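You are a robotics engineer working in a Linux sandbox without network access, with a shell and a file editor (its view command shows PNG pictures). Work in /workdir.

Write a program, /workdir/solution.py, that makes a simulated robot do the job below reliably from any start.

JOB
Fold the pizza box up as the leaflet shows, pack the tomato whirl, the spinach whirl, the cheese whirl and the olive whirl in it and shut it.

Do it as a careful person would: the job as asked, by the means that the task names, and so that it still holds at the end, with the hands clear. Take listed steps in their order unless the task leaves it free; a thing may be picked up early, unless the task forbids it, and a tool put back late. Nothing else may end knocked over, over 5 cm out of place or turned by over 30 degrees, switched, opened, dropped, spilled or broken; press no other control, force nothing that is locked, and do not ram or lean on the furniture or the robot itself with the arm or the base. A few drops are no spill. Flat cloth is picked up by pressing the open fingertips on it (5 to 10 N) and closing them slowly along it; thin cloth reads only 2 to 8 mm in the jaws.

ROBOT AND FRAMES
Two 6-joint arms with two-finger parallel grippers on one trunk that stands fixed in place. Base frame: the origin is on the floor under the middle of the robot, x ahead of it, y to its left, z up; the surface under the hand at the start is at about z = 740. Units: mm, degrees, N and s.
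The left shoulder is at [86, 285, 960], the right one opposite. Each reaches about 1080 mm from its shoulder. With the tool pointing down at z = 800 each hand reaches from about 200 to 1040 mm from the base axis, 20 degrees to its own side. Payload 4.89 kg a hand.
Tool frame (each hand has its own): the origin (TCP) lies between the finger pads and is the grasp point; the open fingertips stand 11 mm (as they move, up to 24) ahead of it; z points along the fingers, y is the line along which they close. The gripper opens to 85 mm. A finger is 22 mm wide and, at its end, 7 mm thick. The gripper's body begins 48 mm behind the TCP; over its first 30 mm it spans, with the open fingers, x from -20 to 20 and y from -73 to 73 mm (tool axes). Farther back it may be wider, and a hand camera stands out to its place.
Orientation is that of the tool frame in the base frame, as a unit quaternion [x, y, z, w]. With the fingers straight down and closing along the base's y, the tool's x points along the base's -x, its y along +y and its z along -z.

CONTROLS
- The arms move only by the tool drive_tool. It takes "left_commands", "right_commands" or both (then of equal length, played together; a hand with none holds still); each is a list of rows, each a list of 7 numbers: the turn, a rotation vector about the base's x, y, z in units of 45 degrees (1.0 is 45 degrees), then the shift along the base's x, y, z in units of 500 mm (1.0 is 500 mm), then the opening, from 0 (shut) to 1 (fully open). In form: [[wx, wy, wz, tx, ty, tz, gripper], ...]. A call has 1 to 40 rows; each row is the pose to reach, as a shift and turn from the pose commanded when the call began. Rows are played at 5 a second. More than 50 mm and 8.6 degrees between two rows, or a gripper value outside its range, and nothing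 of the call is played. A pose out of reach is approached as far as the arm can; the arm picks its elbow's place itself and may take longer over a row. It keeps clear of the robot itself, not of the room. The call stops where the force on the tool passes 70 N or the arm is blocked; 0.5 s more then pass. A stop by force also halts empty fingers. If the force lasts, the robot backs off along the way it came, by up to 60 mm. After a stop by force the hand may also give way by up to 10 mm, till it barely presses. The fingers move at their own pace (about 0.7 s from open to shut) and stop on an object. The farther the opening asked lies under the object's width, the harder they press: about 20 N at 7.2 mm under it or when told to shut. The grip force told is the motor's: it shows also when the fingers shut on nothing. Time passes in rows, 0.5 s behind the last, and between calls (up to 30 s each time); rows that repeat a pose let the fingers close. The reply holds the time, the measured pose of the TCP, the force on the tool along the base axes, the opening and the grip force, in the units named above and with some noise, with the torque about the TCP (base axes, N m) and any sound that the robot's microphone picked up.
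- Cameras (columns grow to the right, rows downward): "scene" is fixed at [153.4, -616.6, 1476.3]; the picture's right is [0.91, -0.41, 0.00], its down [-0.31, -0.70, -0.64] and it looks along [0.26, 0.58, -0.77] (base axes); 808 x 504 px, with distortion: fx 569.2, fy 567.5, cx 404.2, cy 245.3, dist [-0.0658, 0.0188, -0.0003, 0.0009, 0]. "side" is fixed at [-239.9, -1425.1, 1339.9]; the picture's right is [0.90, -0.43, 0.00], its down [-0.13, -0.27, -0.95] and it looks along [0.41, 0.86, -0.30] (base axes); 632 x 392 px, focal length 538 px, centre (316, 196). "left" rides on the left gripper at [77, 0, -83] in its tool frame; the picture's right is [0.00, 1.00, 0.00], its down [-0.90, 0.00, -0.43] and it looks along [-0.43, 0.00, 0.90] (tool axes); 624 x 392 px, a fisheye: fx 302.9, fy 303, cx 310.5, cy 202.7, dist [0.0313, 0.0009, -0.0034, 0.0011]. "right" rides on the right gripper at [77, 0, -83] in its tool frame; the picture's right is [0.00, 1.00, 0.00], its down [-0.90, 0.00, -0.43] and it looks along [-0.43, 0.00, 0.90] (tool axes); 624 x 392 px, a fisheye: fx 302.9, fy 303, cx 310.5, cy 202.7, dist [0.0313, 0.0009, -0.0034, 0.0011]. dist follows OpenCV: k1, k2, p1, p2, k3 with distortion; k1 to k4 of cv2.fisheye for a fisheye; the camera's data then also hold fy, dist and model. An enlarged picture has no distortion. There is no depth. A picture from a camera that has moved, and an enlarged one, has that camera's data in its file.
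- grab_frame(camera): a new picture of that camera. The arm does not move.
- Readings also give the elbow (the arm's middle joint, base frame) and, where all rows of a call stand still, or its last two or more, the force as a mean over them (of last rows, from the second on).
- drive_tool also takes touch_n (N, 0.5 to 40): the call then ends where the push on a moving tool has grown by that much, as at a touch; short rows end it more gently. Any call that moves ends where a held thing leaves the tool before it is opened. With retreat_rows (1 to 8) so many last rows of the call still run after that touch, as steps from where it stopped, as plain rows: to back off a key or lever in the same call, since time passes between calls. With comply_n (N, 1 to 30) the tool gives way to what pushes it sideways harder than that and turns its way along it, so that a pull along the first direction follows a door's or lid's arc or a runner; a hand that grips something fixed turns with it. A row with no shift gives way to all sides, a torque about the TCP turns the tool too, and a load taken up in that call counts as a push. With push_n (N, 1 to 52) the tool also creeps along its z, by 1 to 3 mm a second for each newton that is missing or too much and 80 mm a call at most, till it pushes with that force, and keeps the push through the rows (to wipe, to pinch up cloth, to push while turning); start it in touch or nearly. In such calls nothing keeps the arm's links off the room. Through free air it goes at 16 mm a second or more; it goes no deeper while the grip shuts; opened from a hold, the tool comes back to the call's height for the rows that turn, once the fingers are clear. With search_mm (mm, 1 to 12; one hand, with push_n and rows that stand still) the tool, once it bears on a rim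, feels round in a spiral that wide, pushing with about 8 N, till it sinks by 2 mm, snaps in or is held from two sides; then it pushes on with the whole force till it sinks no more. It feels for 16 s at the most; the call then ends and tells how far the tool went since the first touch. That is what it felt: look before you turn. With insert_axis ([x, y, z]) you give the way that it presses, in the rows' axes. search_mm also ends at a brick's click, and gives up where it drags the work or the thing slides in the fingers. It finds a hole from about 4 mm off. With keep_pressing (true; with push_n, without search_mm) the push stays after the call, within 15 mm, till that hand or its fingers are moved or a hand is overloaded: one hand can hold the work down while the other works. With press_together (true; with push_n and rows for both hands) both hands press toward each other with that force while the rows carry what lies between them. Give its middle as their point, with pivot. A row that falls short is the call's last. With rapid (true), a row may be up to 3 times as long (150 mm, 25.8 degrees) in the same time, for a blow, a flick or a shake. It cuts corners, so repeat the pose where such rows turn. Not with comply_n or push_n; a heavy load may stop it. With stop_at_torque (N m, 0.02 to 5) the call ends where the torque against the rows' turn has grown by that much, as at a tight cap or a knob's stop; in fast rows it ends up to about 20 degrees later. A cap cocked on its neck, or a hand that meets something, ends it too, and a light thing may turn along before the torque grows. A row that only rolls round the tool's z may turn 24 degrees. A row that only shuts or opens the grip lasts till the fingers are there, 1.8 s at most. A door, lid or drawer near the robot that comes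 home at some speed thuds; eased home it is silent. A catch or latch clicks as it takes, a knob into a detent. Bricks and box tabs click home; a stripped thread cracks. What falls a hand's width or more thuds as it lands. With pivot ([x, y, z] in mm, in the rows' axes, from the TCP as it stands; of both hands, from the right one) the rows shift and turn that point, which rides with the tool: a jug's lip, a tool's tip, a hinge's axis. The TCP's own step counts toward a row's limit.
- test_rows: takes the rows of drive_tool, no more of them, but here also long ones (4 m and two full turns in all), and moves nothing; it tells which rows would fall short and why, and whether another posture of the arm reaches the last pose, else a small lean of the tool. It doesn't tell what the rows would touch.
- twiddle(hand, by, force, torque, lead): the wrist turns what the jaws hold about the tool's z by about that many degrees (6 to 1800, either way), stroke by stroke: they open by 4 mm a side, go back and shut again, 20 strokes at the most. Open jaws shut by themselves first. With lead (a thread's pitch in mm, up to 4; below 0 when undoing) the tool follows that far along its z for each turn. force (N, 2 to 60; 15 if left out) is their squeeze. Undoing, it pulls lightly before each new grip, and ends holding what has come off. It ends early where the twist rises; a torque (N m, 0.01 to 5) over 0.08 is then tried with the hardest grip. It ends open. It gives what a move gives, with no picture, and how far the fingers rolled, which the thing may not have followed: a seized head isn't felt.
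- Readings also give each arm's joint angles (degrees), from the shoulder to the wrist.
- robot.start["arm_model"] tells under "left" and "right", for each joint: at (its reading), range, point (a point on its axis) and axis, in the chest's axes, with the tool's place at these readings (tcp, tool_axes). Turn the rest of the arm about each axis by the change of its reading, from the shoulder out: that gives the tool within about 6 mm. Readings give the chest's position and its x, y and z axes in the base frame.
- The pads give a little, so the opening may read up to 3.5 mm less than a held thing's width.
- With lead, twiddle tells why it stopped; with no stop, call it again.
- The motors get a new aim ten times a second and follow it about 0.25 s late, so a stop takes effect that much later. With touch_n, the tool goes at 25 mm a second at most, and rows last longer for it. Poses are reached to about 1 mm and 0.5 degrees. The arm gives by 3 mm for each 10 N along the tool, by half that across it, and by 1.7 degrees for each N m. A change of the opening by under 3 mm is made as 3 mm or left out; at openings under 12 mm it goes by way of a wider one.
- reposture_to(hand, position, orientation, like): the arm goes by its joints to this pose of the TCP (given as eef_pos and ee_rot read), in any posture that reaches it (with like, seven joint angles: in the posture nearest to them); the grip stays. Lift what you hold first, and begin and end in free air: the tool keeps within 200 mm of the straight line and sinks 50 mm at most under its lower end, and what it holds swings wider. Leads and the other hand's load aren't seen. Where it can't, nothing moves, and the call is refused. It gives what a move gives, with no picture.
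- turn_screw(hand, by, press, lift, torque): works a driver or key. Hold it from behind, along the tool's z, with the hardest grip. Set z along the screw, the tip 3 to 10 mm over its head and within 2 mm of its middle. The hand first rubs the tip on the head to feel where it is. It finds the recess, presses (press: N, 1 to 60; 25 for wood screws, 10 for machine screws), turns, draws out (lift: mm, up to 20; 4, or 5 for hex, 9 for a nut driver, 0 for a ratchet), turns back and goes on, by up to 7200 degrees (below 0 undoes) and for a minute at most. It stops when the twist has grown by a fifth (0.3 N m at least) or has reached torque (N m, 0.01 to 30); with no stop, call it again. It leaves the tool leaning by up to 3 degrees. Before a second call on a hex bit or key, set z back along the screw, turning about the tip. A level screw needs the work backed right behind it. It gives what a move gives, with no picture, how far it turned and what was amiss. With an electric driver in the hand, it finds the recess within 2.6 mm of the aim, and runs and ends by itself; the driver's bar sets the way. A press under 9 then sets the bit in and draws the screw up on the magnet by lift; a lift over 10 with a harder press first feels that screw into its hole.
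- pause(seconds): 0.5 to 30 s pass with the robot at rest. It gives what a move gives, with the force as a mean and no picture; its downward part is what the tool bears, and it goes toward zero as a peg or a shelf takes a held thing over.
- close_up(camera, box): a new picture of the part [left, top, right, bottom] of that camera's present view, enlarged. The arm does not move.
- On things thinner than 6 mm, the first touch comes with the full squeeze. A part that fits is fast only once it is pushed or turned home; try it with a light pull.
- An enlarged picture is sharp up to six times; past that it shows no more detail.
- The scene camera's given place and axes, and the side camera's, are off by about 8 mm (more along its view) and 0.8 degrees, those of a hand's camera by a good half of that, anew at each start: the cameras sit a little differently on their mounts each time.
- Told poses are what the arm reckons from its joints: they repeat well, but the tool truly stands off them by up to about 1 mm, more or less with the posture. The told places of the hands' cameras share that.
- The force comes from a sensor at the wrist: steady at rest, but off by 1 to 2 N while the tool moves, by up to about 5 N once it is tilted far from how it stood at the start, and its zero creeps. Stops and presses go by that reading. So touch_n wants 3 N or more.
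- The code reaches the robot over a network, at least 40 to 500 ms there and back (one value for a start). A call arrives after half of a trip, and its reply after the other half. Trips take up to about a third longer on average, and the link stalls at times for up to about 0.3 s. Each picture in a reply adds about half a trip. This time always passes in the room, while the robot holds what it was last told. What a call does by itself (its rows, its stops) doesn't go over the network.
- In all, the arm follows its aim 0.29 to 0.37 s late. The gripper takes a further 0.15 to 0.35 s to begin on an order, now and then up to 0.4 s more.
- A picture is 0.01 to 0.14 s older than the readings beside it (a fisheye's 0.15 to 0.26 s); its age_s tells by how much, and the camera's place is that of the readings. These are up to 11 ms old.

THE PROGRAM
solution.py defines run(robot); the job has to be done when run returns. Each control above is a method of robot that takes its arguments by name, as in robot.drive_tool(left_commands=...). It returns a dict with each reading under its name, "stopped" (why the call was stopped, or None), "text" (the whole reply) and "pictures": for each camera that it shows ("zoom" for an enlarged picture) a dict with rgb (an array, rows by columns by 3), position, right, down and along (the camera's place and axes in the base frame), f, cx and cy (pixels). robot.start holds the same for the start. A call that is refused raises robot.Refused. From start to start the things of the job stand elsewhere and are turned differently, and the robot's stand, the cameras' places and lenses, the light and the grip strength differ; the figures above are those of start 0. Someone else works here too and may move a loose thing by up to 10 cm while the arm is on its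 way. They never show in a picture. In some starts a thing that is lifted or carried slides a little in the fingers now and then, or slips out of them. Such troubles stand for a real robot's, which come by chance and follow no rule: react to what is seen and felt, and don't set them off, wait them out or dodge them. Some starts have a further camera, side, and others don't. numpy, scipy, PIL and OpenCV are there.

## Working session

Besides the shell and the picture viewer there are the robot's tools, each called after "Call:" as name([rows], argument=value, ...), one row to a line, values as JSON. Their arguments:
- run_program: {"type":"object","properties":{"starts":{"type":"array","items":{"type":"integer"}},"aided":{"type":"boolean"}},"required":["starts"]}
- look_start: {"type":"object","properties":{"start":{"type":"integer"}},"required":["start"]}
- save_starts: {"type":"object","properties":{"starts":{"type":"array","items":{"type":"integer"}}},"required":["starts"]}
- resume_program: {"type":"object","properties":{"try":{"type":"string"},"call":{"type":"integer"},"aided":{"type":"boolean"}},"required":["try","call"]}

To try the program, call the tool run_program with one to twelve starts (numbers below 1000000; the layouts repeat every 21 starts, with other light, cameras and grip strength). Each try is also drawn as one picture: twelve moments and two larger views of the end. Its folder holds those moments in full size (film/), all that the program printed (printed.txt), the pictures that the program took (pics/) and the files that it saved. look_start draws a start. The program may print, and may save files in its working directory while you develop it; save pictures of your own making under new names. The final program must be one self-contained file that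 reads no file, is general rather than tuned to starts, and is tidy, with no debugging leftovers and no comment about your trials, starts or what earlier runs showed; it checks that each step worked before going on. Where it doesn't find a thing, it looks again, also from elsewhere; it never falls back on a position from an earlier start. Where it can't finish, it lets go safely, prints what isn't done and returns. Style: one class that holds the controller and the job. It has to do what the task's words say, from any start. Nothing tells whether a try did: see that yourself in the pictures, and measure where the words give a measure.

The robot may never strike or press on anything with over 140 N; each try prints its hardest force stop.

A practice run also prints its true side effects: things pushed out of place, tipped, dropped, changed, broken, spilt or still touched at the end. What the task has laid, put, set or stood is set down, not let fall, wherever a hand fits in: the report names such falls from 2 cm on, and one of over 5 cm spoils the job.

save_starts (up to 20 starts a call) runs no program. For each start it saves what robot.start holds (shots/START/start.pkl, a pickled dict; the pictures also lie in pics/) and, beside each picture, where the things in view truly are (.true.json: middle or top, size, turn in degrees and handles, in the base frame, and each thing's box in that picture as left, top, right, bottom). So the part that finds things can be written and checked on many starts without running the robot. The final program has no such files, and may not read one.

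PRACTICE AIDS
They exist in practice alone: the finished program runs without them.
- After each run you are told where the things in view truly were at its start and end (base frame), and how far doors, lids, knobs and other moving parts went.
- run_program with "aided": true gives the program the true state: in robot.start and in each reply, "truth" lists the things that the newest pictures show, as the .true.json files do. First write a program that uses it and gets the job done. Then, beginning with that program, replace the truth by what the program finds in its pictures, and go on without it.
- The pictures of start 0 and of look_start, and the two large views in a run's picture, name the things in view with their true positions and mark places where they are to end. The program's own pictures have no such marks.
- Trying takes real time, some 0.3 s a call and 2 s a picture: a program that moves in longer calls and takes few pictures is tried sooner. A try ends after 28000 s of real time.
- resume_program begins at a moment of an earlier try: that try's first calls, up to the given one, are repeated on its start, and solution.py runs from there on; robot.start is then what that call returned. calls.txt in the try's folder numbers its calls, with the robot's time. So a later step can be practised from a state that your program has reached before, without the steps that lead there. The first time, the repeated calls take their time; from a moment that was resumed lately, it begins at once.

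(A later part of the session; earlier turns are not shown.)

```bash
cd /workdir && cat src/f_job.py src/d_wfind.py
```

```text
    # ---------------------------------------------------------------- looking about

    def measure(self, views, changed=()):
        """Fits the box's place and its bent panels to the pictures; returns the share of its outline that fits."""
        for name in changed:
            self.search(views, **{name: [self.state[name], *range(0, 110, 8)]})
        bent = {name: 10 if name in changed else 3 for name in PANELS if self.state[name] or name in changed}
        return self.fit(views, {'x': 4, 'y': 4, 'yaw': 2, **bent})

    def locate(self, *guesses):
        """Looks at the box, from elsewhere if need be, with guesses at its folds. Says whether it lies as it did."""
        before, place, stood = dict(self.state), self.place(), dict(self.stands)
        for attempt in range(4):
            if attempt:
                self.travel(**{hand: self.box_lookout(hand, self.hold, 120 + 30 * attempt, 40 * (attempt - 2))
                               for hand in HANDS if hand != self.holder or attempt == 3})
            views, fits = self.look(), []
            for moved, angles in product((False, True), guesses or [{}]):
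                if fits and max(fit[0] for fit in fits) > (.78 if moved else .9):
                    break
                self.state = {**before, **angles}
                if moved:
                    self.find_box(views, (120, 120, 30), 40)
                fits.append((self.measure(views, angles) - .025 * len(fits), self.state))
            support, self.state = max(fits, key=lambda fit: fit[0])
            if support > .62:
                if 0 < attempt < 3:
                    self.travel(**{hand: stood[hand] for hand in HANDS if hand != self.holder})
                return attempt < 3 and length(self.place() - place) < 8
            self.state = before
        raise Trouble('the box is not to be seen as it should be')

    def survey(self):
        """Finds the blank, learns how the hand cameras sit on their mounts, and finds the table's edge."""
        first = [self.make_view(camera, self.robot.start['pictures'][camera]) for camera in ('scene', *HANDS)]
        for swivels in ((-60, 60, 0), (-40, 70, 15), (-70, 40, -15)):
            self.state.update(zip(PLACE, WORKSPACE_MIDDLE))
            self.find_box(first, (300, 420, 60), 60)
            views = []
            for swivel, above in zip(swivels, (170, 130, 90)):
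                self.travel(**{hand: self.box_lookout(hand, above=above, swivel=END[hand] * swivel) for hand in HANDS})
                views += self.look()
            self.find_box(views, (20, 20, 6), 20)
            mounts = {(hand, i): 5 if i < 3 else .7 for hand in HANDS for i in range(6)}
            support = self.fit(views, {'x': 15, 'y': 15, 'yaw': 5, **mounts})
            self.table_edge = self.find_table_edge(views, self.box_frame()[1], np.arange(-70, 71, 1.))
            if support > .85 and self.table_edge:
                self.wall = self.wall_limit(self.table_edge[0])
                return views
            first = views[-2:] + self.look(['scene'])
        raise Trouble('the blank or the table is not to be seen')

    def look_over(self, place, swivel=0):
        """Takes the nearer hand, its fingers open, over a place on the table and the other one out of its way."""
        def distance(hand):
            return length(ARM_BASE[hand] - place) + length(self.pose(hand)[0] - place) / 2 - 60 * END[hand]

        hand = min(HANDS, key=distance)
        self.travel_alone(hand, self.lookout(hand, place, 150, swivel)._replace(grip=85))
        return hand

    def seek_whirls(self, names):
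        """Looks where the whirls were last seen and then about the table, till the named ones are found."""
        heading, distance = self.table_edge
        inward, along, _ = turn(Z, heading).T
        beside = self.box_frame()[1] @ along
        places = [self.whirls[name] for name in names if name in self.whirls][:1]
        sweep = (220, 340), (120, 200), (300, 420), (100, 420), (250, 120), (100, 0), (220, -250)
        places += [(distance + depth) * inward + (beside + offset) * along + TABLE * Z for depth, offset in sweep]
        missing = set(names)
        for place, swivel in zip(places, cycle((0, 40, -40))):
            found = self.find_whirls(*self.look([self.look_over(place, swivel)]))
            self.whirls.update(found)
            missing -= set(found)
            if not missing:
                return
        raise Trouble(f'not to be seen: {", ".join(sorted(missing))} whirl')

    # ---------------------------------------------------------------- making room

    def best_place(self, steps):
        """The place for the blank at which all steps are best reached, clear of the whirls and the table's back."""
        heading, distance = self.table_edge
        inward, along, _ = turn(Z, heading).T
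        start = self.place()
        grid = np.array(list(product(np.arange(80, 126, 15), np.arange(-150, 151, 15), np.arange(-24, 25, 4))))
        centres = (distance + grid[:, :1]) * inward + (start[:2] @ along[:2] + grid[:, 1:2]) * along
        places = np.column_stack([centres[:, :2], heading + grid[:, 2]])
        cost = (120 - grid[:, 0]) / 10 + np.abs(grid[:, 1]) / 50 + np.abs(grid[:, 2]) / 4

        def outline(places, points):
            return self.placed({'box': (points, np.eye(3), 0)}, places)['box'][0]

        cost += 5 * shortfall(distance + 265 - (outline(places, self.rim[::3]) @ inward).max(1), 10)
        cost += 5 * shortfall(outline(places, vec(-30, -170, 0)[None])[:, 0] @ inward - distance, 30)
        whirls = np.array(list(self.whirls.values()))
        for t, wanted in ((.3, 60), (.6, 70), (1, 95)):
            gap = self.gap(outline(start + t * (places - start), self.rim[::3]), np.zeros(1), whirls, 0)
            cost += 10 * shortfall(gap, wanted)
        total = cost
        for count, thorough in ((500, False), (30, True)):
            keep = np.argsort(total)[:count]
            places, cost, total, angles = places[keep], cost[keep], cost[keep], dict(FLAT)
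            for step in steps:
                total = total + np.min([rating for _, rating in self.ratings(step, angles, places, 3, thorough)], 0)
                angles.update(step.leaves)
        return places[total.argmin()]

    def drag_to(self, goal):
        """Slides the flat blank to its working place."""
        step = Step('drag', self.plan_drag, dict(across=(-30, 10, 50), left_swing=(0, 30, 60), right_swing=(0, 30)))
        for _ in range(4):
            if (np.abs(goal - self.place()) < (10, 10, 2.5)).all():
                return
            with self.guarded('sliding the blank'):
                down, = step.planner(self.state, **self.choose(step, np.linspace(self.place(), goal, 7))).moves
                self.approach(down)
                self.play(down)
                path = np.linspace(self.place(), goal, 7)
                self.go(Move(**{hand: [self.in_base(ways[-1]._replace(step=12), place) for place in path]
                                for hand, ways in moving(down).items()}))
                self.state.update(zip(PLACE, goal))
            self.travel(**{hand: self.box_lookout(hand) for hand in HANDS})
            self.locate()

    def make_ready(self):
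        """Finds the things of the job and the table's left end, and lays the blank where both arms reach it well."""
        views = self.survey()
        self.seek_whirls(HUES)
        heading = self.table_edge[0]
        end = self.find_table_edge(views + self.views, np.mean(list(self.whirls.values()), 0), [heading - 90])
        self.wall = self.wall_limit(heading, -end[1] if end else 0)
        self.drag_to(self.best_place(self.folding_steps() + self.closing_steps()))

    # ---------------------------------------------------------------- folding

    @contextmanager
    def guarded(self, what, **openings):
        """Where something goes wrong, says so, opens the fingers as told and gently lifts all but a holding hand."""
        try:
            yield
        except Trouble as trouble:
            print(f'{what}: {trouble}')
            ways = {hand: way._replace(grip=max(way.grip, openings.get(hand, 0)))
                    for hand, way in self.stands.items() if hand != self.holder}
            with suppress(Trouble):
                self.go(Move(**{hand: [raised(way, 1), raised(way, 15, 5), raised(way, 70, 25)]
                                for hand, way in ways.items()}))

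    def approach(self, move, watch=None):
        """Takes the hands to where a move begins, and follows the box if it has been moved meanwhile."""
        for _ in range(3):
            goals = {hand: self.in_base(ways[0]) for hand, ways in moving(move).items()}
            lookouts = {hand: self.box_lookout(hand, watch) for hand in HANDS if watch and hand not in goals}
            self.travel(**goals, **lookouts)
            if self.holder or self.locate():
                return
        raise Trouble('the box does not keep still')

    def take_hold(self, hand, hold):
        """Puts a hand down on the box to hold it, while the other one watches."""
        if hand == self.holder and np.allclose(hold.point, self.hold.point) and np.allclose(hold.axes, self.hold.axes):
            return
        down = Move(**{hand: [raised(hold, 100), raised(hold, 55)]})
        self.approach(down, hold)
        self.play(down, Move(**{hand: [raised(hold, 12)]}, touch=8), Move(**{hand: [hold]}))
        self.holder, self.hold = hand, hold
        if not self.locate():
            self.holder = self.hold = None
            raise Trouble('the box has moved')

    def work(self, step):
        """Does a step, looks at the result, and does it again if need be."""
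        self.heard, failed = '', []
        for _ in range(5):
            guesses = [{name: self.state[name] for name in step.leaves}, step.leaves]
            failed.append(self.choose(step, failed=failed))
            plan = partial(step.planner, **failed[-1])
            holder, hold, _ = first = plan(self.state)
            with self.guarded(step.name, **{hand: widest for hand, (_, _, widest) in self.tracks(first).items()}):
                if holder:
                    self.take_hold(holder, hold)
                self.approach(plan(self.state).moves[0])
                self.play(*plan(self.state).moves)
                guesses.reverse()
                failed.pop()
            self.travel(**{hand: self.box_lookout(hand, self.hold) for hand in HANDS if hand != self.holder})
            self.locate(*guesses, *filter(None, [step.halfway]))
            standing = all(low <= self.state[name] <= high for name, (low, high) in step.limits.items())
            if standing and step.sound in self.heard:
                return
        raise Trouble('it does not stay as it should')

    # ---------------------------------------------------------------- packing

    def other_whirls(self, name):
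        return self.in_box_frame(np.array([place for other, place in self.whirls.items() if other != name]))

    def packed(self, name):
        """Whether a whirl lies in a corner of the box, where it leaves room for the others."""
        off_middle = np.abs(self.in_box_frame(self.whirls[name]) - SPOTS.mean(0))[:2]
        return self.inside(self.whirls[name]) and off_middle.min() > 24

    def grip_choices(self, name):
        """The hands and the directions from which a whirl can be taken without touching the others or the box."""
        rim = self.in_box_frame(self.rim_points(self.state)[1]) * vec(1, 1, .3)
        azimuths = np.array(sorted(range(100, 261, 20), key=lambda azimuth: abs(azimuth - 189)))
        jaws = np.array([[turn(Z, azimuth) @ (side * 43 * Y) for side in (1, -1)] for azimuth in azimuths])
        fingers = self.in_box_frame(self.whirls[name]) + jaws, np.zeros(1)
        room = np.minimum(self.gap(*fingers, self.other_whirls(name), 27), self.gap(*fingers, rim, 2))
        roomy = azimuths[room >= min(17, room.max() - 2)]
        return dict(hand=HANDS, azimuth=roomy, lean=range(0, 31, 5), turned=(45, -45))

    def firmly_held(self, hand):
        """Whether the fingers hold a whirl, by readings that have come to rest."""
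        for _ in range(6):
            opening = self.reading[hand + '_opening']
            self.call('pause', seconds=.5)
            if self.holds_whirl(hand) and abs(self.reading[hand + '_opening'] - opening) < .7:
                return True
        return False

    def convey(self, hand, move):
        """Plays a move with a whirl in the fingers, and goes on after a slip if the whirl is still in them."""
        for _ in range(3):
            done = False
            with suppress(Slip):
                self.play(move)
                done = True
            if not self.firmly_held(hand):
                break
            if done:
                return
        raise Trouble('it does not stay in the fingers')

    def set_down(self, hand):
        """Lowers a held whirl till it lies, and lets it go."""
        tcp, axes = self.pose(hand)
        down = Move(**{hand: [Way(tcp * (X + Y) + (TABLE + 26.5) * Z, axes, 0 * Z, SOFT_GRIP, step=5)]}, touch=5)
        with suppress(Trouble):
            for _ in range(3):
                with suppress(Slip):
                    self.go(down)
                    break
        way = self.stands[hand]._replace(grip=60)
        self.go(Move(**{hand: [*[way] * 5, raised(way, 35, 15), raised(way, 90)]}))

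    def close_in(self, name):
        """Brings a hand close over a whirl, following it by sight; returns the choices for taking it."""
        for _ in range(3):
            choices = self.choose(Step(name, partial(self.plan_whirl, name), self.grip_choices(name)))
            hand, source = choices['hand'], self.whirls[name]
            over, near, *_ = self.plan_whirl(name, self.state, **choices).moves
            self.travel_alone(hand, self.in_base(getattr(over, hand)[0]))
            self.play(near)
            found = self.find_whirls(*self.look([hand]))
            self.whirls.update(found)
            if name not in found:
                self.seek_whirls([name])
            elif length(found[name] - source) < 15:
                return choices
        raise Trouble('it does not stay where it is seen')

    def carry(self, name):
        """Takes a whirl to the box, looking before it sets it down. If that cannot be done, puts it back."""
        choices = self.close_in(name)
        hand, source = choices['hand'], self.whirls[name]
        over, near, down, grip, lift, bring = self.plan_whirl(name, self.state, **choices).moves
        hover = self.in_base(getattr(over, hand)[0])
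        self.play(near, down)
        try:
            for move in (grip, lift, bring):
                self.convey(hand, move)
            if not self.locate():
                self.approach(bring)
            self.convey(hand, bring)
        except Trouble:
            self.whirls[name] = self.pose(hand)[0] * (X + Y) + TABLE * Z
            if self.firmly_held(hand):
                self.travel(**{hand: hover._replace(point=source + 80 * Z, grip=SOFT_GRIP)})
                self.set_down(hand)
                self.whirls[name] = source
            raise
        self.set_down(hand)

    def pack(self, name):
        """Packs a whirl, and sees to it that those before it still lie as they should."""
        names = list(HUES)[:list(HUES).index(name) + 1]
        waiting = [name]
        for _ in range(7):
            with self.guarded(f'{waiting[0]} whirl'):
                self.carry(waiting[0])
            hand = self.look_over(self.box_frame()[1])
            self.locate()
            found = self.find_whirls(self.views[HANDS.index(hand)])
            self.whirls.update(found)
            if set(names) - set(found):
                self.seek_whirls([name for name in names if name not in found])
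            waiting = [name for name in names if not self.packed(name)]
            if not waiting:
                return
        raise Trouble('it does not get into the box')

    # ---------------------------------------------------------------- the job

    def do_job(self):
        tasks = [('finding the blank', self.make_ready),
                 *((step.name, partial(self.work, step)) for step in self.folding_steps()),
                 *((f'{name} whirl', partial(self.pack, name)) for name in HUES),
                 *((step.name, partial(self.work, step)) for step in self.closing_steps())]
        for index, (name, task) in enumerate(tasks):
            try:
                task()
            except Trouble as trouble:
                print(f'{name}: {trouble}\nNot done: {", ".join(name for name, _ in tasks[index:])}.')
                break
        else:
            print('The box is folded, packed and shut.')
        with suppress(Trouble):
            self.travel(**{hand: self.parked(hand) for hand in HANDS})


def run(robot):
    PizzaBoxPacker(robot).do_job()

    def find_box(self, views, spans, step):
        """Looks for the box within the spans (x, y, yaw) round its last place, from coarse to fine."""
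        spans, step = vec(*spans), vec(step, step, step / 3)
        while step[0] > 4:
            counts = np.ceil(spans / step)
            self.search(views, **{name: self.state[name] + np.arange(-count, count + 1) * size
                                  for name, count, size in zip(PLACE, counts, step)})
            spans, step = step, step / 2

    def find_table_edge(self, views, origin, headings):
        """The heading and distance of a table edge near a point on the table: a long, sharp drop in light."""
        depths, sideways = np.arange(-480, -30, 3.), np.arange(-400, 401, 16.)
        best, edge = 0, None
        for heading in headings:
            inward, along, _ = turn(Z, heading).T
            votes = 0
            for view in views:
                pixels = self.project(view, origin + depths[:, None, None] * inward + sideways[:, None] * along)
                light = self.sample(view.rgb[..., 2], pixels, 1.)
                bare = self.sample(view.seen * (view.card < .5), pixels) > .9
                drop = 1 - light[:-3] / light[3:]
                drop -= np.maximum(np.abs(np.roll(drop, -4, 0)), 0)
                votes = np.maximum(votes, np.clip(drop * 5, 0, 1) * bare[3:] * bare[:-3])
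            votes = np.convolve(votes.sum(1), np.ones(3) / 3, 'same')
            if votes.max() > best:
                best, edge = votes.max(), (heading, origin @ inward + depths[votes.argmax()] + 4.5)
        return edge if best > 9 else None

    def find_whirls(self, view):
        """The whirls in a picture, by name: round, more orange than what lies about them, of their filling's hue."""
        pitch, steps = 1.5, np.arange(-220, 221)
        camera = self.camera_pose(view.camera, view.data, self.state)[0]
        points = camera * (X + Y) + TABLE * Z + pitch * (steps[:, None, None] * X + steps[:, None] * Y)
        slant = length((points - camera)[..., :2]) / (camera[2] - TABLE)
        height = np.where(self.inside(points, 85), IN_BOX, ON_BOARD)[..., None]
        low, middle, top = (self.project(view, points + (height + rise) * Z) for rise in (-7, 0, 7))
        radius = pitch * np.hypot(*np.mgrid[-26:27, -26:27])

        def mean(image, inner, outer):
            ring = (inner <= radius) & (radius <= outer)
            return cv2.filter2D(image.astype(np.float32), -1, ring / ring.sum())

        dough = np.log(view.rgb[..., 0]) + 2 * np.clip(view.tint, 0, .7)
        dough = np.min([cv2.morphologyEx(self.sample(dough, pixels), cv2.MORPH_CLOSE, np.ones((3, 3)))
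                        for pixels in (low, top)], 0)
        in_sight = ((mean(self.sample(view.seen, middle), 0, 24) > .8)
                    & (mean(self.sample(view.seen, top), 0, 16) > .95)
                    & (mean(dough > 0, 0, 33) > .98)
                    & (slant < np.where(self.inside(points), .9, 1.4)))
        orange = mean(self.sample(view.tint, middle) > .52, 0, 24) > .75
        contrast = (mean(dough, 21, 25) - mean(dough, 29, 33)) * orange * in_sight
        colours = np.stack([self.sample(view.rgb[..., i], top, 4.) for i in range(3)], -1)
        logs = np.log(colours)
        richness = logs[..., 0] - logs[..., 2] + length(logs - cv2.GaussianBlur(logs, (0, 0), 3))
        centres, misfits = [], np.zeros((0, len(HUES)))
        while contrast.max() > .2:
            centre = points[np.unravel_index(contrast.argmax(), contrast.shape)]
            distance = length(points - centre)
            hue = -np.diff(np.log(colours[distance < 16].mean(0)))
            if np.median(richness[distance < 16]) > .77 and (contrast.max() > .55 or self.inside(centre)):
                centres.append(centre)
                misfits = np.vstack([misfits, [length(hue - known) for known in HUES.values()]])
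            contrast[distance < 48] = 0
        return {list(HUES)[kind]: centres[index] for index, kind in zip(*linear_sum_assignment(misfits))
                if misfits[index, kind] < min(.15, misfits[index].min() + .03)}

    def in_box_frame(self, points):
        axes, origin = self.box_frame()
        return (points - origin) @ axes

    def inside(self, points, within=62):
        """Whether points in the base frame lie over the box's floor."""
        return np.abs(self.in_box_frame(points))[..., :2].max(-1) < within
```

```bash
cd /workdir && cat src/c_plan.py; cat dev/t30.py
```

```text
    # ---------------------------------------------------------------- reach and room

    @staticmethod
    def tracks(plan):
        """The TCP positions and axes of each hand in a plan, side by side, and its widest opening."""
        ways, done = {plan.holder: [plan.hold]} if plan.holder else {}, 1
        for move in plan.moves:
            count = max(len(move.left), len(move.right))
            for hand in HANDS:
                added = list(getattr(move, hand))
                if added or hand in ways:
                    earlier = ways.get(hand) or added[:1]
                    ways[hand] = padded(padded(earlier, done) + added, done + count)
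            done += count
        return {hand: (np.array([way.point - way.axes @ way.at for way in track]),
                       np.array([way.axes for way in track]),
                       max(way.grip for way in track)) for hand, track in ways.items()}

    @staticmethod
    def placed(tracks, places):
        """Tracks in the base frame, with the box at each of the places (x, y, yaw)."""
        frames = Rotation.from_euler('z', places[:, 2:], degrees=True).as_matrix()[:, None]
        origins = np.column_stack([places[:, :2], np.full(len(places), TABLE)])[:, None]
        return {hand: (origins + (frames @ tcp[..., None])[..., 0], frames @ axes, opening)
                for hand, (tcp, axes, opening) in tracks.items()}

    @staticmethod
    def gap(centres, radii, other_centres, other_radii):
        """The least gap between two sets of balls, for each pose."""
        squares = (dot(centres, centres)[..., :, None] + dot(other_centres, other_centres)[..., None, :]
                   - 2 * centres @ np.swapaxes(other_centres, -1, -2))
        return (np.sqrt(np.abs(squares)) - radii[:, None] - other_radii).min((-1, -2))

    def wall_limit(self, heading, table_end=0):
        """The direction to the table's left end, where a wall may stand, and how far the left arm may go that way."""
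        along = turn(Z, heading) @ Y
        housing = self.posture('left', *self.first_pose['left']).housing
        return along, max(table_end + 10, housing @ along + 42, ARM_BASE['left'] @ along + 60)

    def stretch(self, tracks):
        """For each pose, a cost for coming near an arm's limits or the wall."""
        along, limit = self.wall
        postures = [self.posture(hand, tcp, axes) for hand, (tcp, axes, _) in tracks.items()]
        return sum(shortfall(arm.slack, 30) + 3 * shortfall(limit - 42 - arm.housing @ along, 15) for arm in postures)

    def crowding(self, tracks, points=None):
        """For each pose, a cost for the arms coming near each other or the points."""
        balls = [self.balls(hand, *track) for hand, track in tracks.items()]
        cost = 3 * shortfall(self.gap(*balls[0], *balls[1]), 20) if len(balls) == 2 else 0
        return cost if points is None else cost + sum(3 * shortfall(self.gap(*arm, points, 0), 20) for arm in balls)

    def ratings(self, step, angles, places, stride=1, thorough=True):
        """Every way of choosing for a step, with its cost at each place of the box: reach, room and preference."""
        for picks in product(*map(enumerate, step.choices.values())):
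            ranks, values = zip(*picks)
            choices = dict(zip(step.choices, values))
            tracks = self.placed({hand: (tcp[::stride], axes[::stride], grip) for hand, (tcp, axes, grip)
                                  in self.tracks(step.planner(angles, **choices)).items()}, places)
            crowding = self.crowding(tracks).max(1) if thorough and len(tracks) == 2 else 0
            yield choices, 2 * sum(ranks) + self.stretch(tracks).max(1) + crowding

    def choose(self, step, places=None, failed=()):
        """The choices with which a step has the most reach and room, less gladly those that have failed."""
        ratings = self.ratings(step, self.state, np.array([self.place()]) if places is None else places)
        return min(ratings, key=lambda rating: rating[1].max() + 8 * failed.count(rating[0]))[0]

    def travel(self, **goals):
        """Takes hands to their goals in the base frame, together or in turn, at the height that leaves most room."""
        def arch(hand, height):
            ends = self.stands[hand], goals[hand]
            return [*(raised(way, max(0, TABLE + height - way.point[2])) for way in ends), goals[hand]]

        def cost(route):
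            poses, total = {hand: [(*self.aimed[hand], self.stands[hand].grip)] for hand in HANDS}, 0
            for move in route:
                rows = self.rows(move)
                count = max(map(len, rows.values()))
                poses = {hand: rows.get(hand) or poses[hand][-1:] * count for hand in HANDS}
                tracks = {hand: [np.array(part) for part in zip(*poses[hand])] for hand in HANDS}
                tracks = {hand: (tcp, axes, grips.max()) for hand, (tcp, axes, grips) in tracks.items()}
                total += count + self.crowding(tracks).sum()
                for hand in rows:
                    total += (self.stretch({hand: tracks[hand]}) + self.crowding({hand: tracks[hand]}, box)).sum()
            return total

        box = self.rim_points(self.state)[1, ::2]
        orders = [[goals]] + ([[[hand], [OTHER[hand]]] for hand in HANDS] if len(goals) == 2 else [])
        routes = [[Move(**{hand: arch(hand, height) for hand in group}) for group in order]
                  for height in (90, 150, 220, 290) for order in orders]
        for move in min(routes, key=cost):
            self.go(move)
        self.aimed.update({hand: self.pose(hand) for hand in goals if hand in self.adrift})
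        self.adrift -= set(goals)

    @staticmethod
    def parked(hand):
        return Way(PARKED[hand], tool(180))

    def travel_alone(self, hand, goal):
        """Takes one hand to its goal and the other one out of its way."""
        self.travel(**{hand: goal, OTHER[hand]: self.parked(OTHER[hand])})

    def lookout(self, hand, target, height, swivel=0):
        """A pose from which a hand's camera sees a place on the table, within reach and clear of the wall."""
        home = unit((ARM_BASE[hand] - target) * (X + Y))

        def rated(shift, lean):
            axes = turn(np.cross(Z, home), lean) @ tool(np.degrees(np.arctan2(home[1], home[0])) + swivel)
            tip = target - shift * self.wall[0] - height / cos(lean) * axes[:, 2] + 20 * axes[:, 0]
            return self.stretch({hand: (tip - axes @ TIP, axes, 0)}) + (shift + lean) / 10, Way(tip, axes)

        ratings = [rated(shift, lean) for shift in range(0, 301, 25) for lean in (0, 10, 20, 30)]
        return min(ratings, key=lambda rating: rating[0])[1]

    def box_lookout(self, hand, hold=None, above=90, swivel=0):
        """The lookout over a hand's own end of the box, clear of the other hand's hold."""
        axes, origin = self.box_frame()
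        rim = (self.rim_points(self.state)[1] - origin) @ axes
        along = max(70 if hand == 'left' else 170, END[hand] * hold.point[1] + 140 if hold else 0)
        top = max(50, rim[END[hand] * rim[:, 1] > along - 150, 2].max())
        way = self.lookout(hand, origin + END[hand] * along * axes[:, 1], top + above, swivel)
        return way._replace(grip=SOFT_GRIP) if self.holds_whirl(hand) else way
import re, glob, sys
import numpy as np
rows=[]
for f in sorted(glob.glob('runs/06[3-7]*/log.txt')):
    txt=open(f).read()
    for sec in txt.split('STEP ')[1:]:
        head=sec.split('\n')[0]
        name=head.split(' #')[0]
        if name not in ('far side','near side','far wing','near wing','flap'): continue
        lines=[l for l in sec.split('\n') if l.startswith('  #')]
        P=[]
        for l in lines:
            v=re.findall(r'\[([^\]]*)\]',l); h=l.split()[1]
            P.append((h,np.array(v[0].split(),float),np.array(v[1].split(),float),l))
        hand=re.search('hand=(\w)',head).group(1)
        P=[p for p in P if p[0]==hand]
        k=[i for i,p in enumerate(P) if 3<p[2][2]<10 and np.hypot(*p[2][:2])<6]
        if not k or k[0]+1>=len(P) : continue
        i=k[0]
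        if np.hypot(*P[i+1][2][:2])<2: continue
        ok=len(P)>i+2 and bool(re.search(r'=(\d{3}|9\d)',re.sub(r'(nfe|iw|ffe|nbe|fbe|wt)=\d+','',P[i+2][3])))
        rows.append((name,ok,f[5:18],head.split('hand=')[1].rsplit(' ',1)[0],P[i][1][2],P[i][2][2],P[i+1][1],P[i+1][2],P[-1][1][2],P[-1][2][2]))
np.set_printoptions(precision=1,suppress=True)
for r in sorted(rows,key=lambda r:(r[0],r[1],r[4]+r[6][2])):
    print(r[0],'ok ' if r[1] else 'BAD',r[2],r[3].replace('lean=','').replace('swing=',''),'card %.1f %.1f'%r[4:6],r[6],r[7],'tot %.1f'%(r[4]+r[6][2]),'free %.1f %.1f'%r[8:])
```

```bash
cd /workdir && cat src/z_dev.py; cat build.sh res.sh; ls runs | sed 's/_start.*//' | uniq -c | tail -20
```

```text
np.set_printoptions(precision=1, suppress=True, linewidth=250)
TRUE_NAMES = {n: 'pizza box ' + n.replace('far', 'left').replace('near', 'right').replace('wing', 'lid wing').replace('flap', 'lid flap') for n in PANELS}
SHORT = {n: ''.join(w[0] for w in n.split()) if ' ' in n else n[:3] for n in PANELS}
PIV = {'front wall': (0, 86.5), 'back wall': (0, -86.5), 'left side': (81.5, 0), 'right side': (-81.5, 0), 'pizza box': (0, 0)}


import builtins


def print(*parts):
    line = ' '.join(map(str, parts))
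    with open('log.txt', 'a') as f: f.write(line + '\n')
    if not line.startswith((' ', 'STEP', 'edge')): builtins.print(line[:110])


class Dev(PizzaBoxPacker):
    truth, verbose, calls, only = [], True, 0, None

    def call(self, control, **arguments):
        reply = super().call(control, **arguments)
        self.calls += 1
        if reply.get('truth'): self.truth = reply['truth']
        if control == 'grab_frame': self.seen_truth.update({t['name']: t for t in reply.get('truth') or []})
        odd = [l for l in reply['text'].split('\n') if l and not l.startswith(('left_', 'right_', 'time_s', 'chest', 'stops so')) and 'joints allow' not in l]
        if odd and control == 'drive_tool': print('   >>', ' '.join(odd)[:260])
        return reply

    def true_state(self, things):
        now = {t['name']: t for t in things}
        state = {n: now[k]['now'] for n, k in TRUE_NAMES.items() if k in now and 'now' in now[k]}
        now = {k.replace('pizza box ', ''): t for k, t in now.items()}
        a, b = [q for n, q in PIV.items() if n in now], [now[n].get('pivot', now[n]['centre'])[:2] for n in PIV if n in now]
        if len(a) >= 3:
            a, b = np.array(a, float), np.array(b, float); am, bm = a.mean(0), b.mean(0)
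            H = (a - am).T @ (b - bm); yaw = np.degrees(np.arctan2(H[0, 1] - H[1, 0], H[0, 0] + H[1, 1]))
            state['place'] = vec(*(bm - turn(Z, yaw)[:2, :2] @ am), yaw)
        return state

    def look(self, cameras=HANDS):
        self.seen_truth = {}
        views = super().look(cameras)
        self.pictures = getattr(self, 'pictures', []) + [(self.calls - len(views) + i + 1, v.camera) for i, v in enumerate(views)]
        self.save()
        return views

    def save(self):
        import pickle
        self.notes = getattr(self, 'notes', {})
        self.notes[self.calls] = dict(state=dict(self.state), truth=dict(self.seen_truth), reading={k: v for k, v in self.reading.items() if k.startswith(HANDS)},
                                      white=dict(self.white), whirls=dict(self.whirls), edge=self.table_edge, wall=self.wall, aimed=dict(self.aimed),
                                      stands={h: tuple(w) for h, w in self.stands.items()}, holder=self.holder, hold=self.hold and tuple(self.hold))
        pickle.dump(self.notes, open('notes.pkl', 'wb'))

    def fit(self, views, leeway):
        result = super().fit(views, leeway)
        true = self.true_state(self.seen_truth.values())
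        print(' fit#%d %.2f' % (self.calls, result), self.place(), 'err', self.place() - true['place'] if 'place' in true else '',
              ' '.join('%s=%.0f/%s' % (SHORT[n], self.state[n], '%.0f' % true[n] if n in true else '?') for n in PANELS
                       if abs(self.state[n]) > 1 or abs(true.get(n, 0)) > 1), 't%.0f' % self.reading['time_s'])
        self.save()
        return result

    def find_whirls(self, view):
        found = super().find_whirls(view)
        print(' whirls#%d' % self.calls, *('%s %s' % (n, (p - self.seen_truth[n + ' whirl']['centre'])[:2] if n + ' whirl' in self.seen_truth else p[:2]) for n, p in found.items()))
        return found

    playing = False

    def play(self, *moves):
        self.playing = True
        try:
            super().play(*moves)
        finally:
            self.playing = False

    def go(self, move):
        before = self.true_state(self.truth)
        try:
            super().go(move)
        finally:
            if self.verbose and self.playing:
                axes, origin = self.box_frame(); out = []; true = self.true_state(self.truth)
                for hand in HANDS:
                    if getattr(move, hand):
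                        way = getattr(move, hand)[-1]; p, R = self.pose(hand)
                        out += [hand[0], (p + R @ way.at - way.point) @ axes, self.force(hand) @ axes]
                        if way.grip or way.at[2] < 20: out += ['o%.1f g%.1f' % (self.reading[hand + '_opening'], self.reading[hand + '_grip_force'])]
                print('  #%d' % self.calls, *out, ' '.join('%s=%.0f' % (SHORT[n], true[n]) for n in PANELS if n in true and abs(true[n] - before.get(n, 0)) > 2),
                      self.place() - true['place'] if 'place' in true else '')

    def choose(self, step, places=None, failed=()):
        choices = super().choose(step, places, failed)
        print('STEP', step.name, '#%d' % self.calls, *('%s=%s' % kv for kv in choices.items()), 't%.0f' % self.reading['time_s'])
        return choices

    def best_place(self, steps):
        place = super().best_place(steps)
        print('edge', vec(*self.table_edge), 'wall %.0f' % self.wall[1], 'place', place, 'mounts', *(vec(*(self.state[h, i] for i in range(6))) for h in HANDS))
        return place


def run(robot):
    Dev(robot).do_job()
#!/bin/bash
# ./build.sh -> final; ./build.sh dev [extra.py] -> with logging
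cd /workdir
if [ "$1" = dev ]; then shift; cat src/[a-y]_*.py src/z_dev.py "$@" > solution.py; else cat src/[a-y]_*.py > solution.py; fi
python3 -m py_compile solution.py && wc -l solution.py
#!/bin/bash
# ./res.sh extra.py RUN:CALL ... : dev build that starts from the noted state of that call; extra.py defines go_on(job)
cd /workdir
extra=$1; shift
python3 - "$@" > /tmp/state.py <<'PY'
import pickle, sys, base64
picked = []
for arg in sys.argv[1:]:
    run, call = arg.split(':'); call = int(call)
    notes = pickle.load(open(f'runs/{run}/notes.pkl', 'rb'))
    assert call in notes, (run, sorted(notes))
    picked.append({**notes[call], 'call': call})
print(f'''
NOTE = {base64.b64encode(pickle.dumps(picked))!r}
def run(robot):
    import pickle, base64
    def off(n):
        s = robot.start
        if 'right_eef_pos' in s: return sum(length(vec(*s[h + '_eef_pos']) - n['reading'][h + '_eef_pos']) for h in HANDS)
        (h, d), = s['pictures'].items()
        return length(vec(*d['position']) - n['reading'][h + '_eef_pos'] - Rotation.from_quat(n['reading'][h + '_ee_rot']).apply([77, 0, -83]))
    n = min(pickle.loads(base64.b64decode(NOTE)), key=off)
    class Shim:
        Refused = robot.Refused
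        start = {{**n['reading'], 'time_s': 0}}
        def __getattr__(self, k): return getattr(robot, k)
    job = Dev(Shim()); job.calls = n['call']
    job.state.update(n['state']); job.white, job.whirls, job.table_edge, job.aimed, job.wall = n['white'], n['whirls'], n['edge'], n['aimed'], n['wall']
    job.stands = {{h: Way(*w) for h, w in n['stands'].items()}}; job.holder, job.hold = n['holder'], n['hold'] and Way(*n['hold'])
    job.truth = list(n['truth'].values()); job.seen_truth = {{}}
    job.steps = {{s.name: s for s in job.folding_steps() + job.closing_steps()}}
    try:
        go_on(job)
    except Trouble as trouble:
        print('GAVE UP', trouble)
''')
PY
./build.sh dev $extra /tmp/state.py
      1 052
      1 053
      6 054
      2 055
      2 056
      8 057
      3 058
      8 059
      1 060
      1 061
      1 062
     11 063
      1 064
     12 065
     12 066
      3 067
      6 068
      5 069
      3 070
      1 071
```

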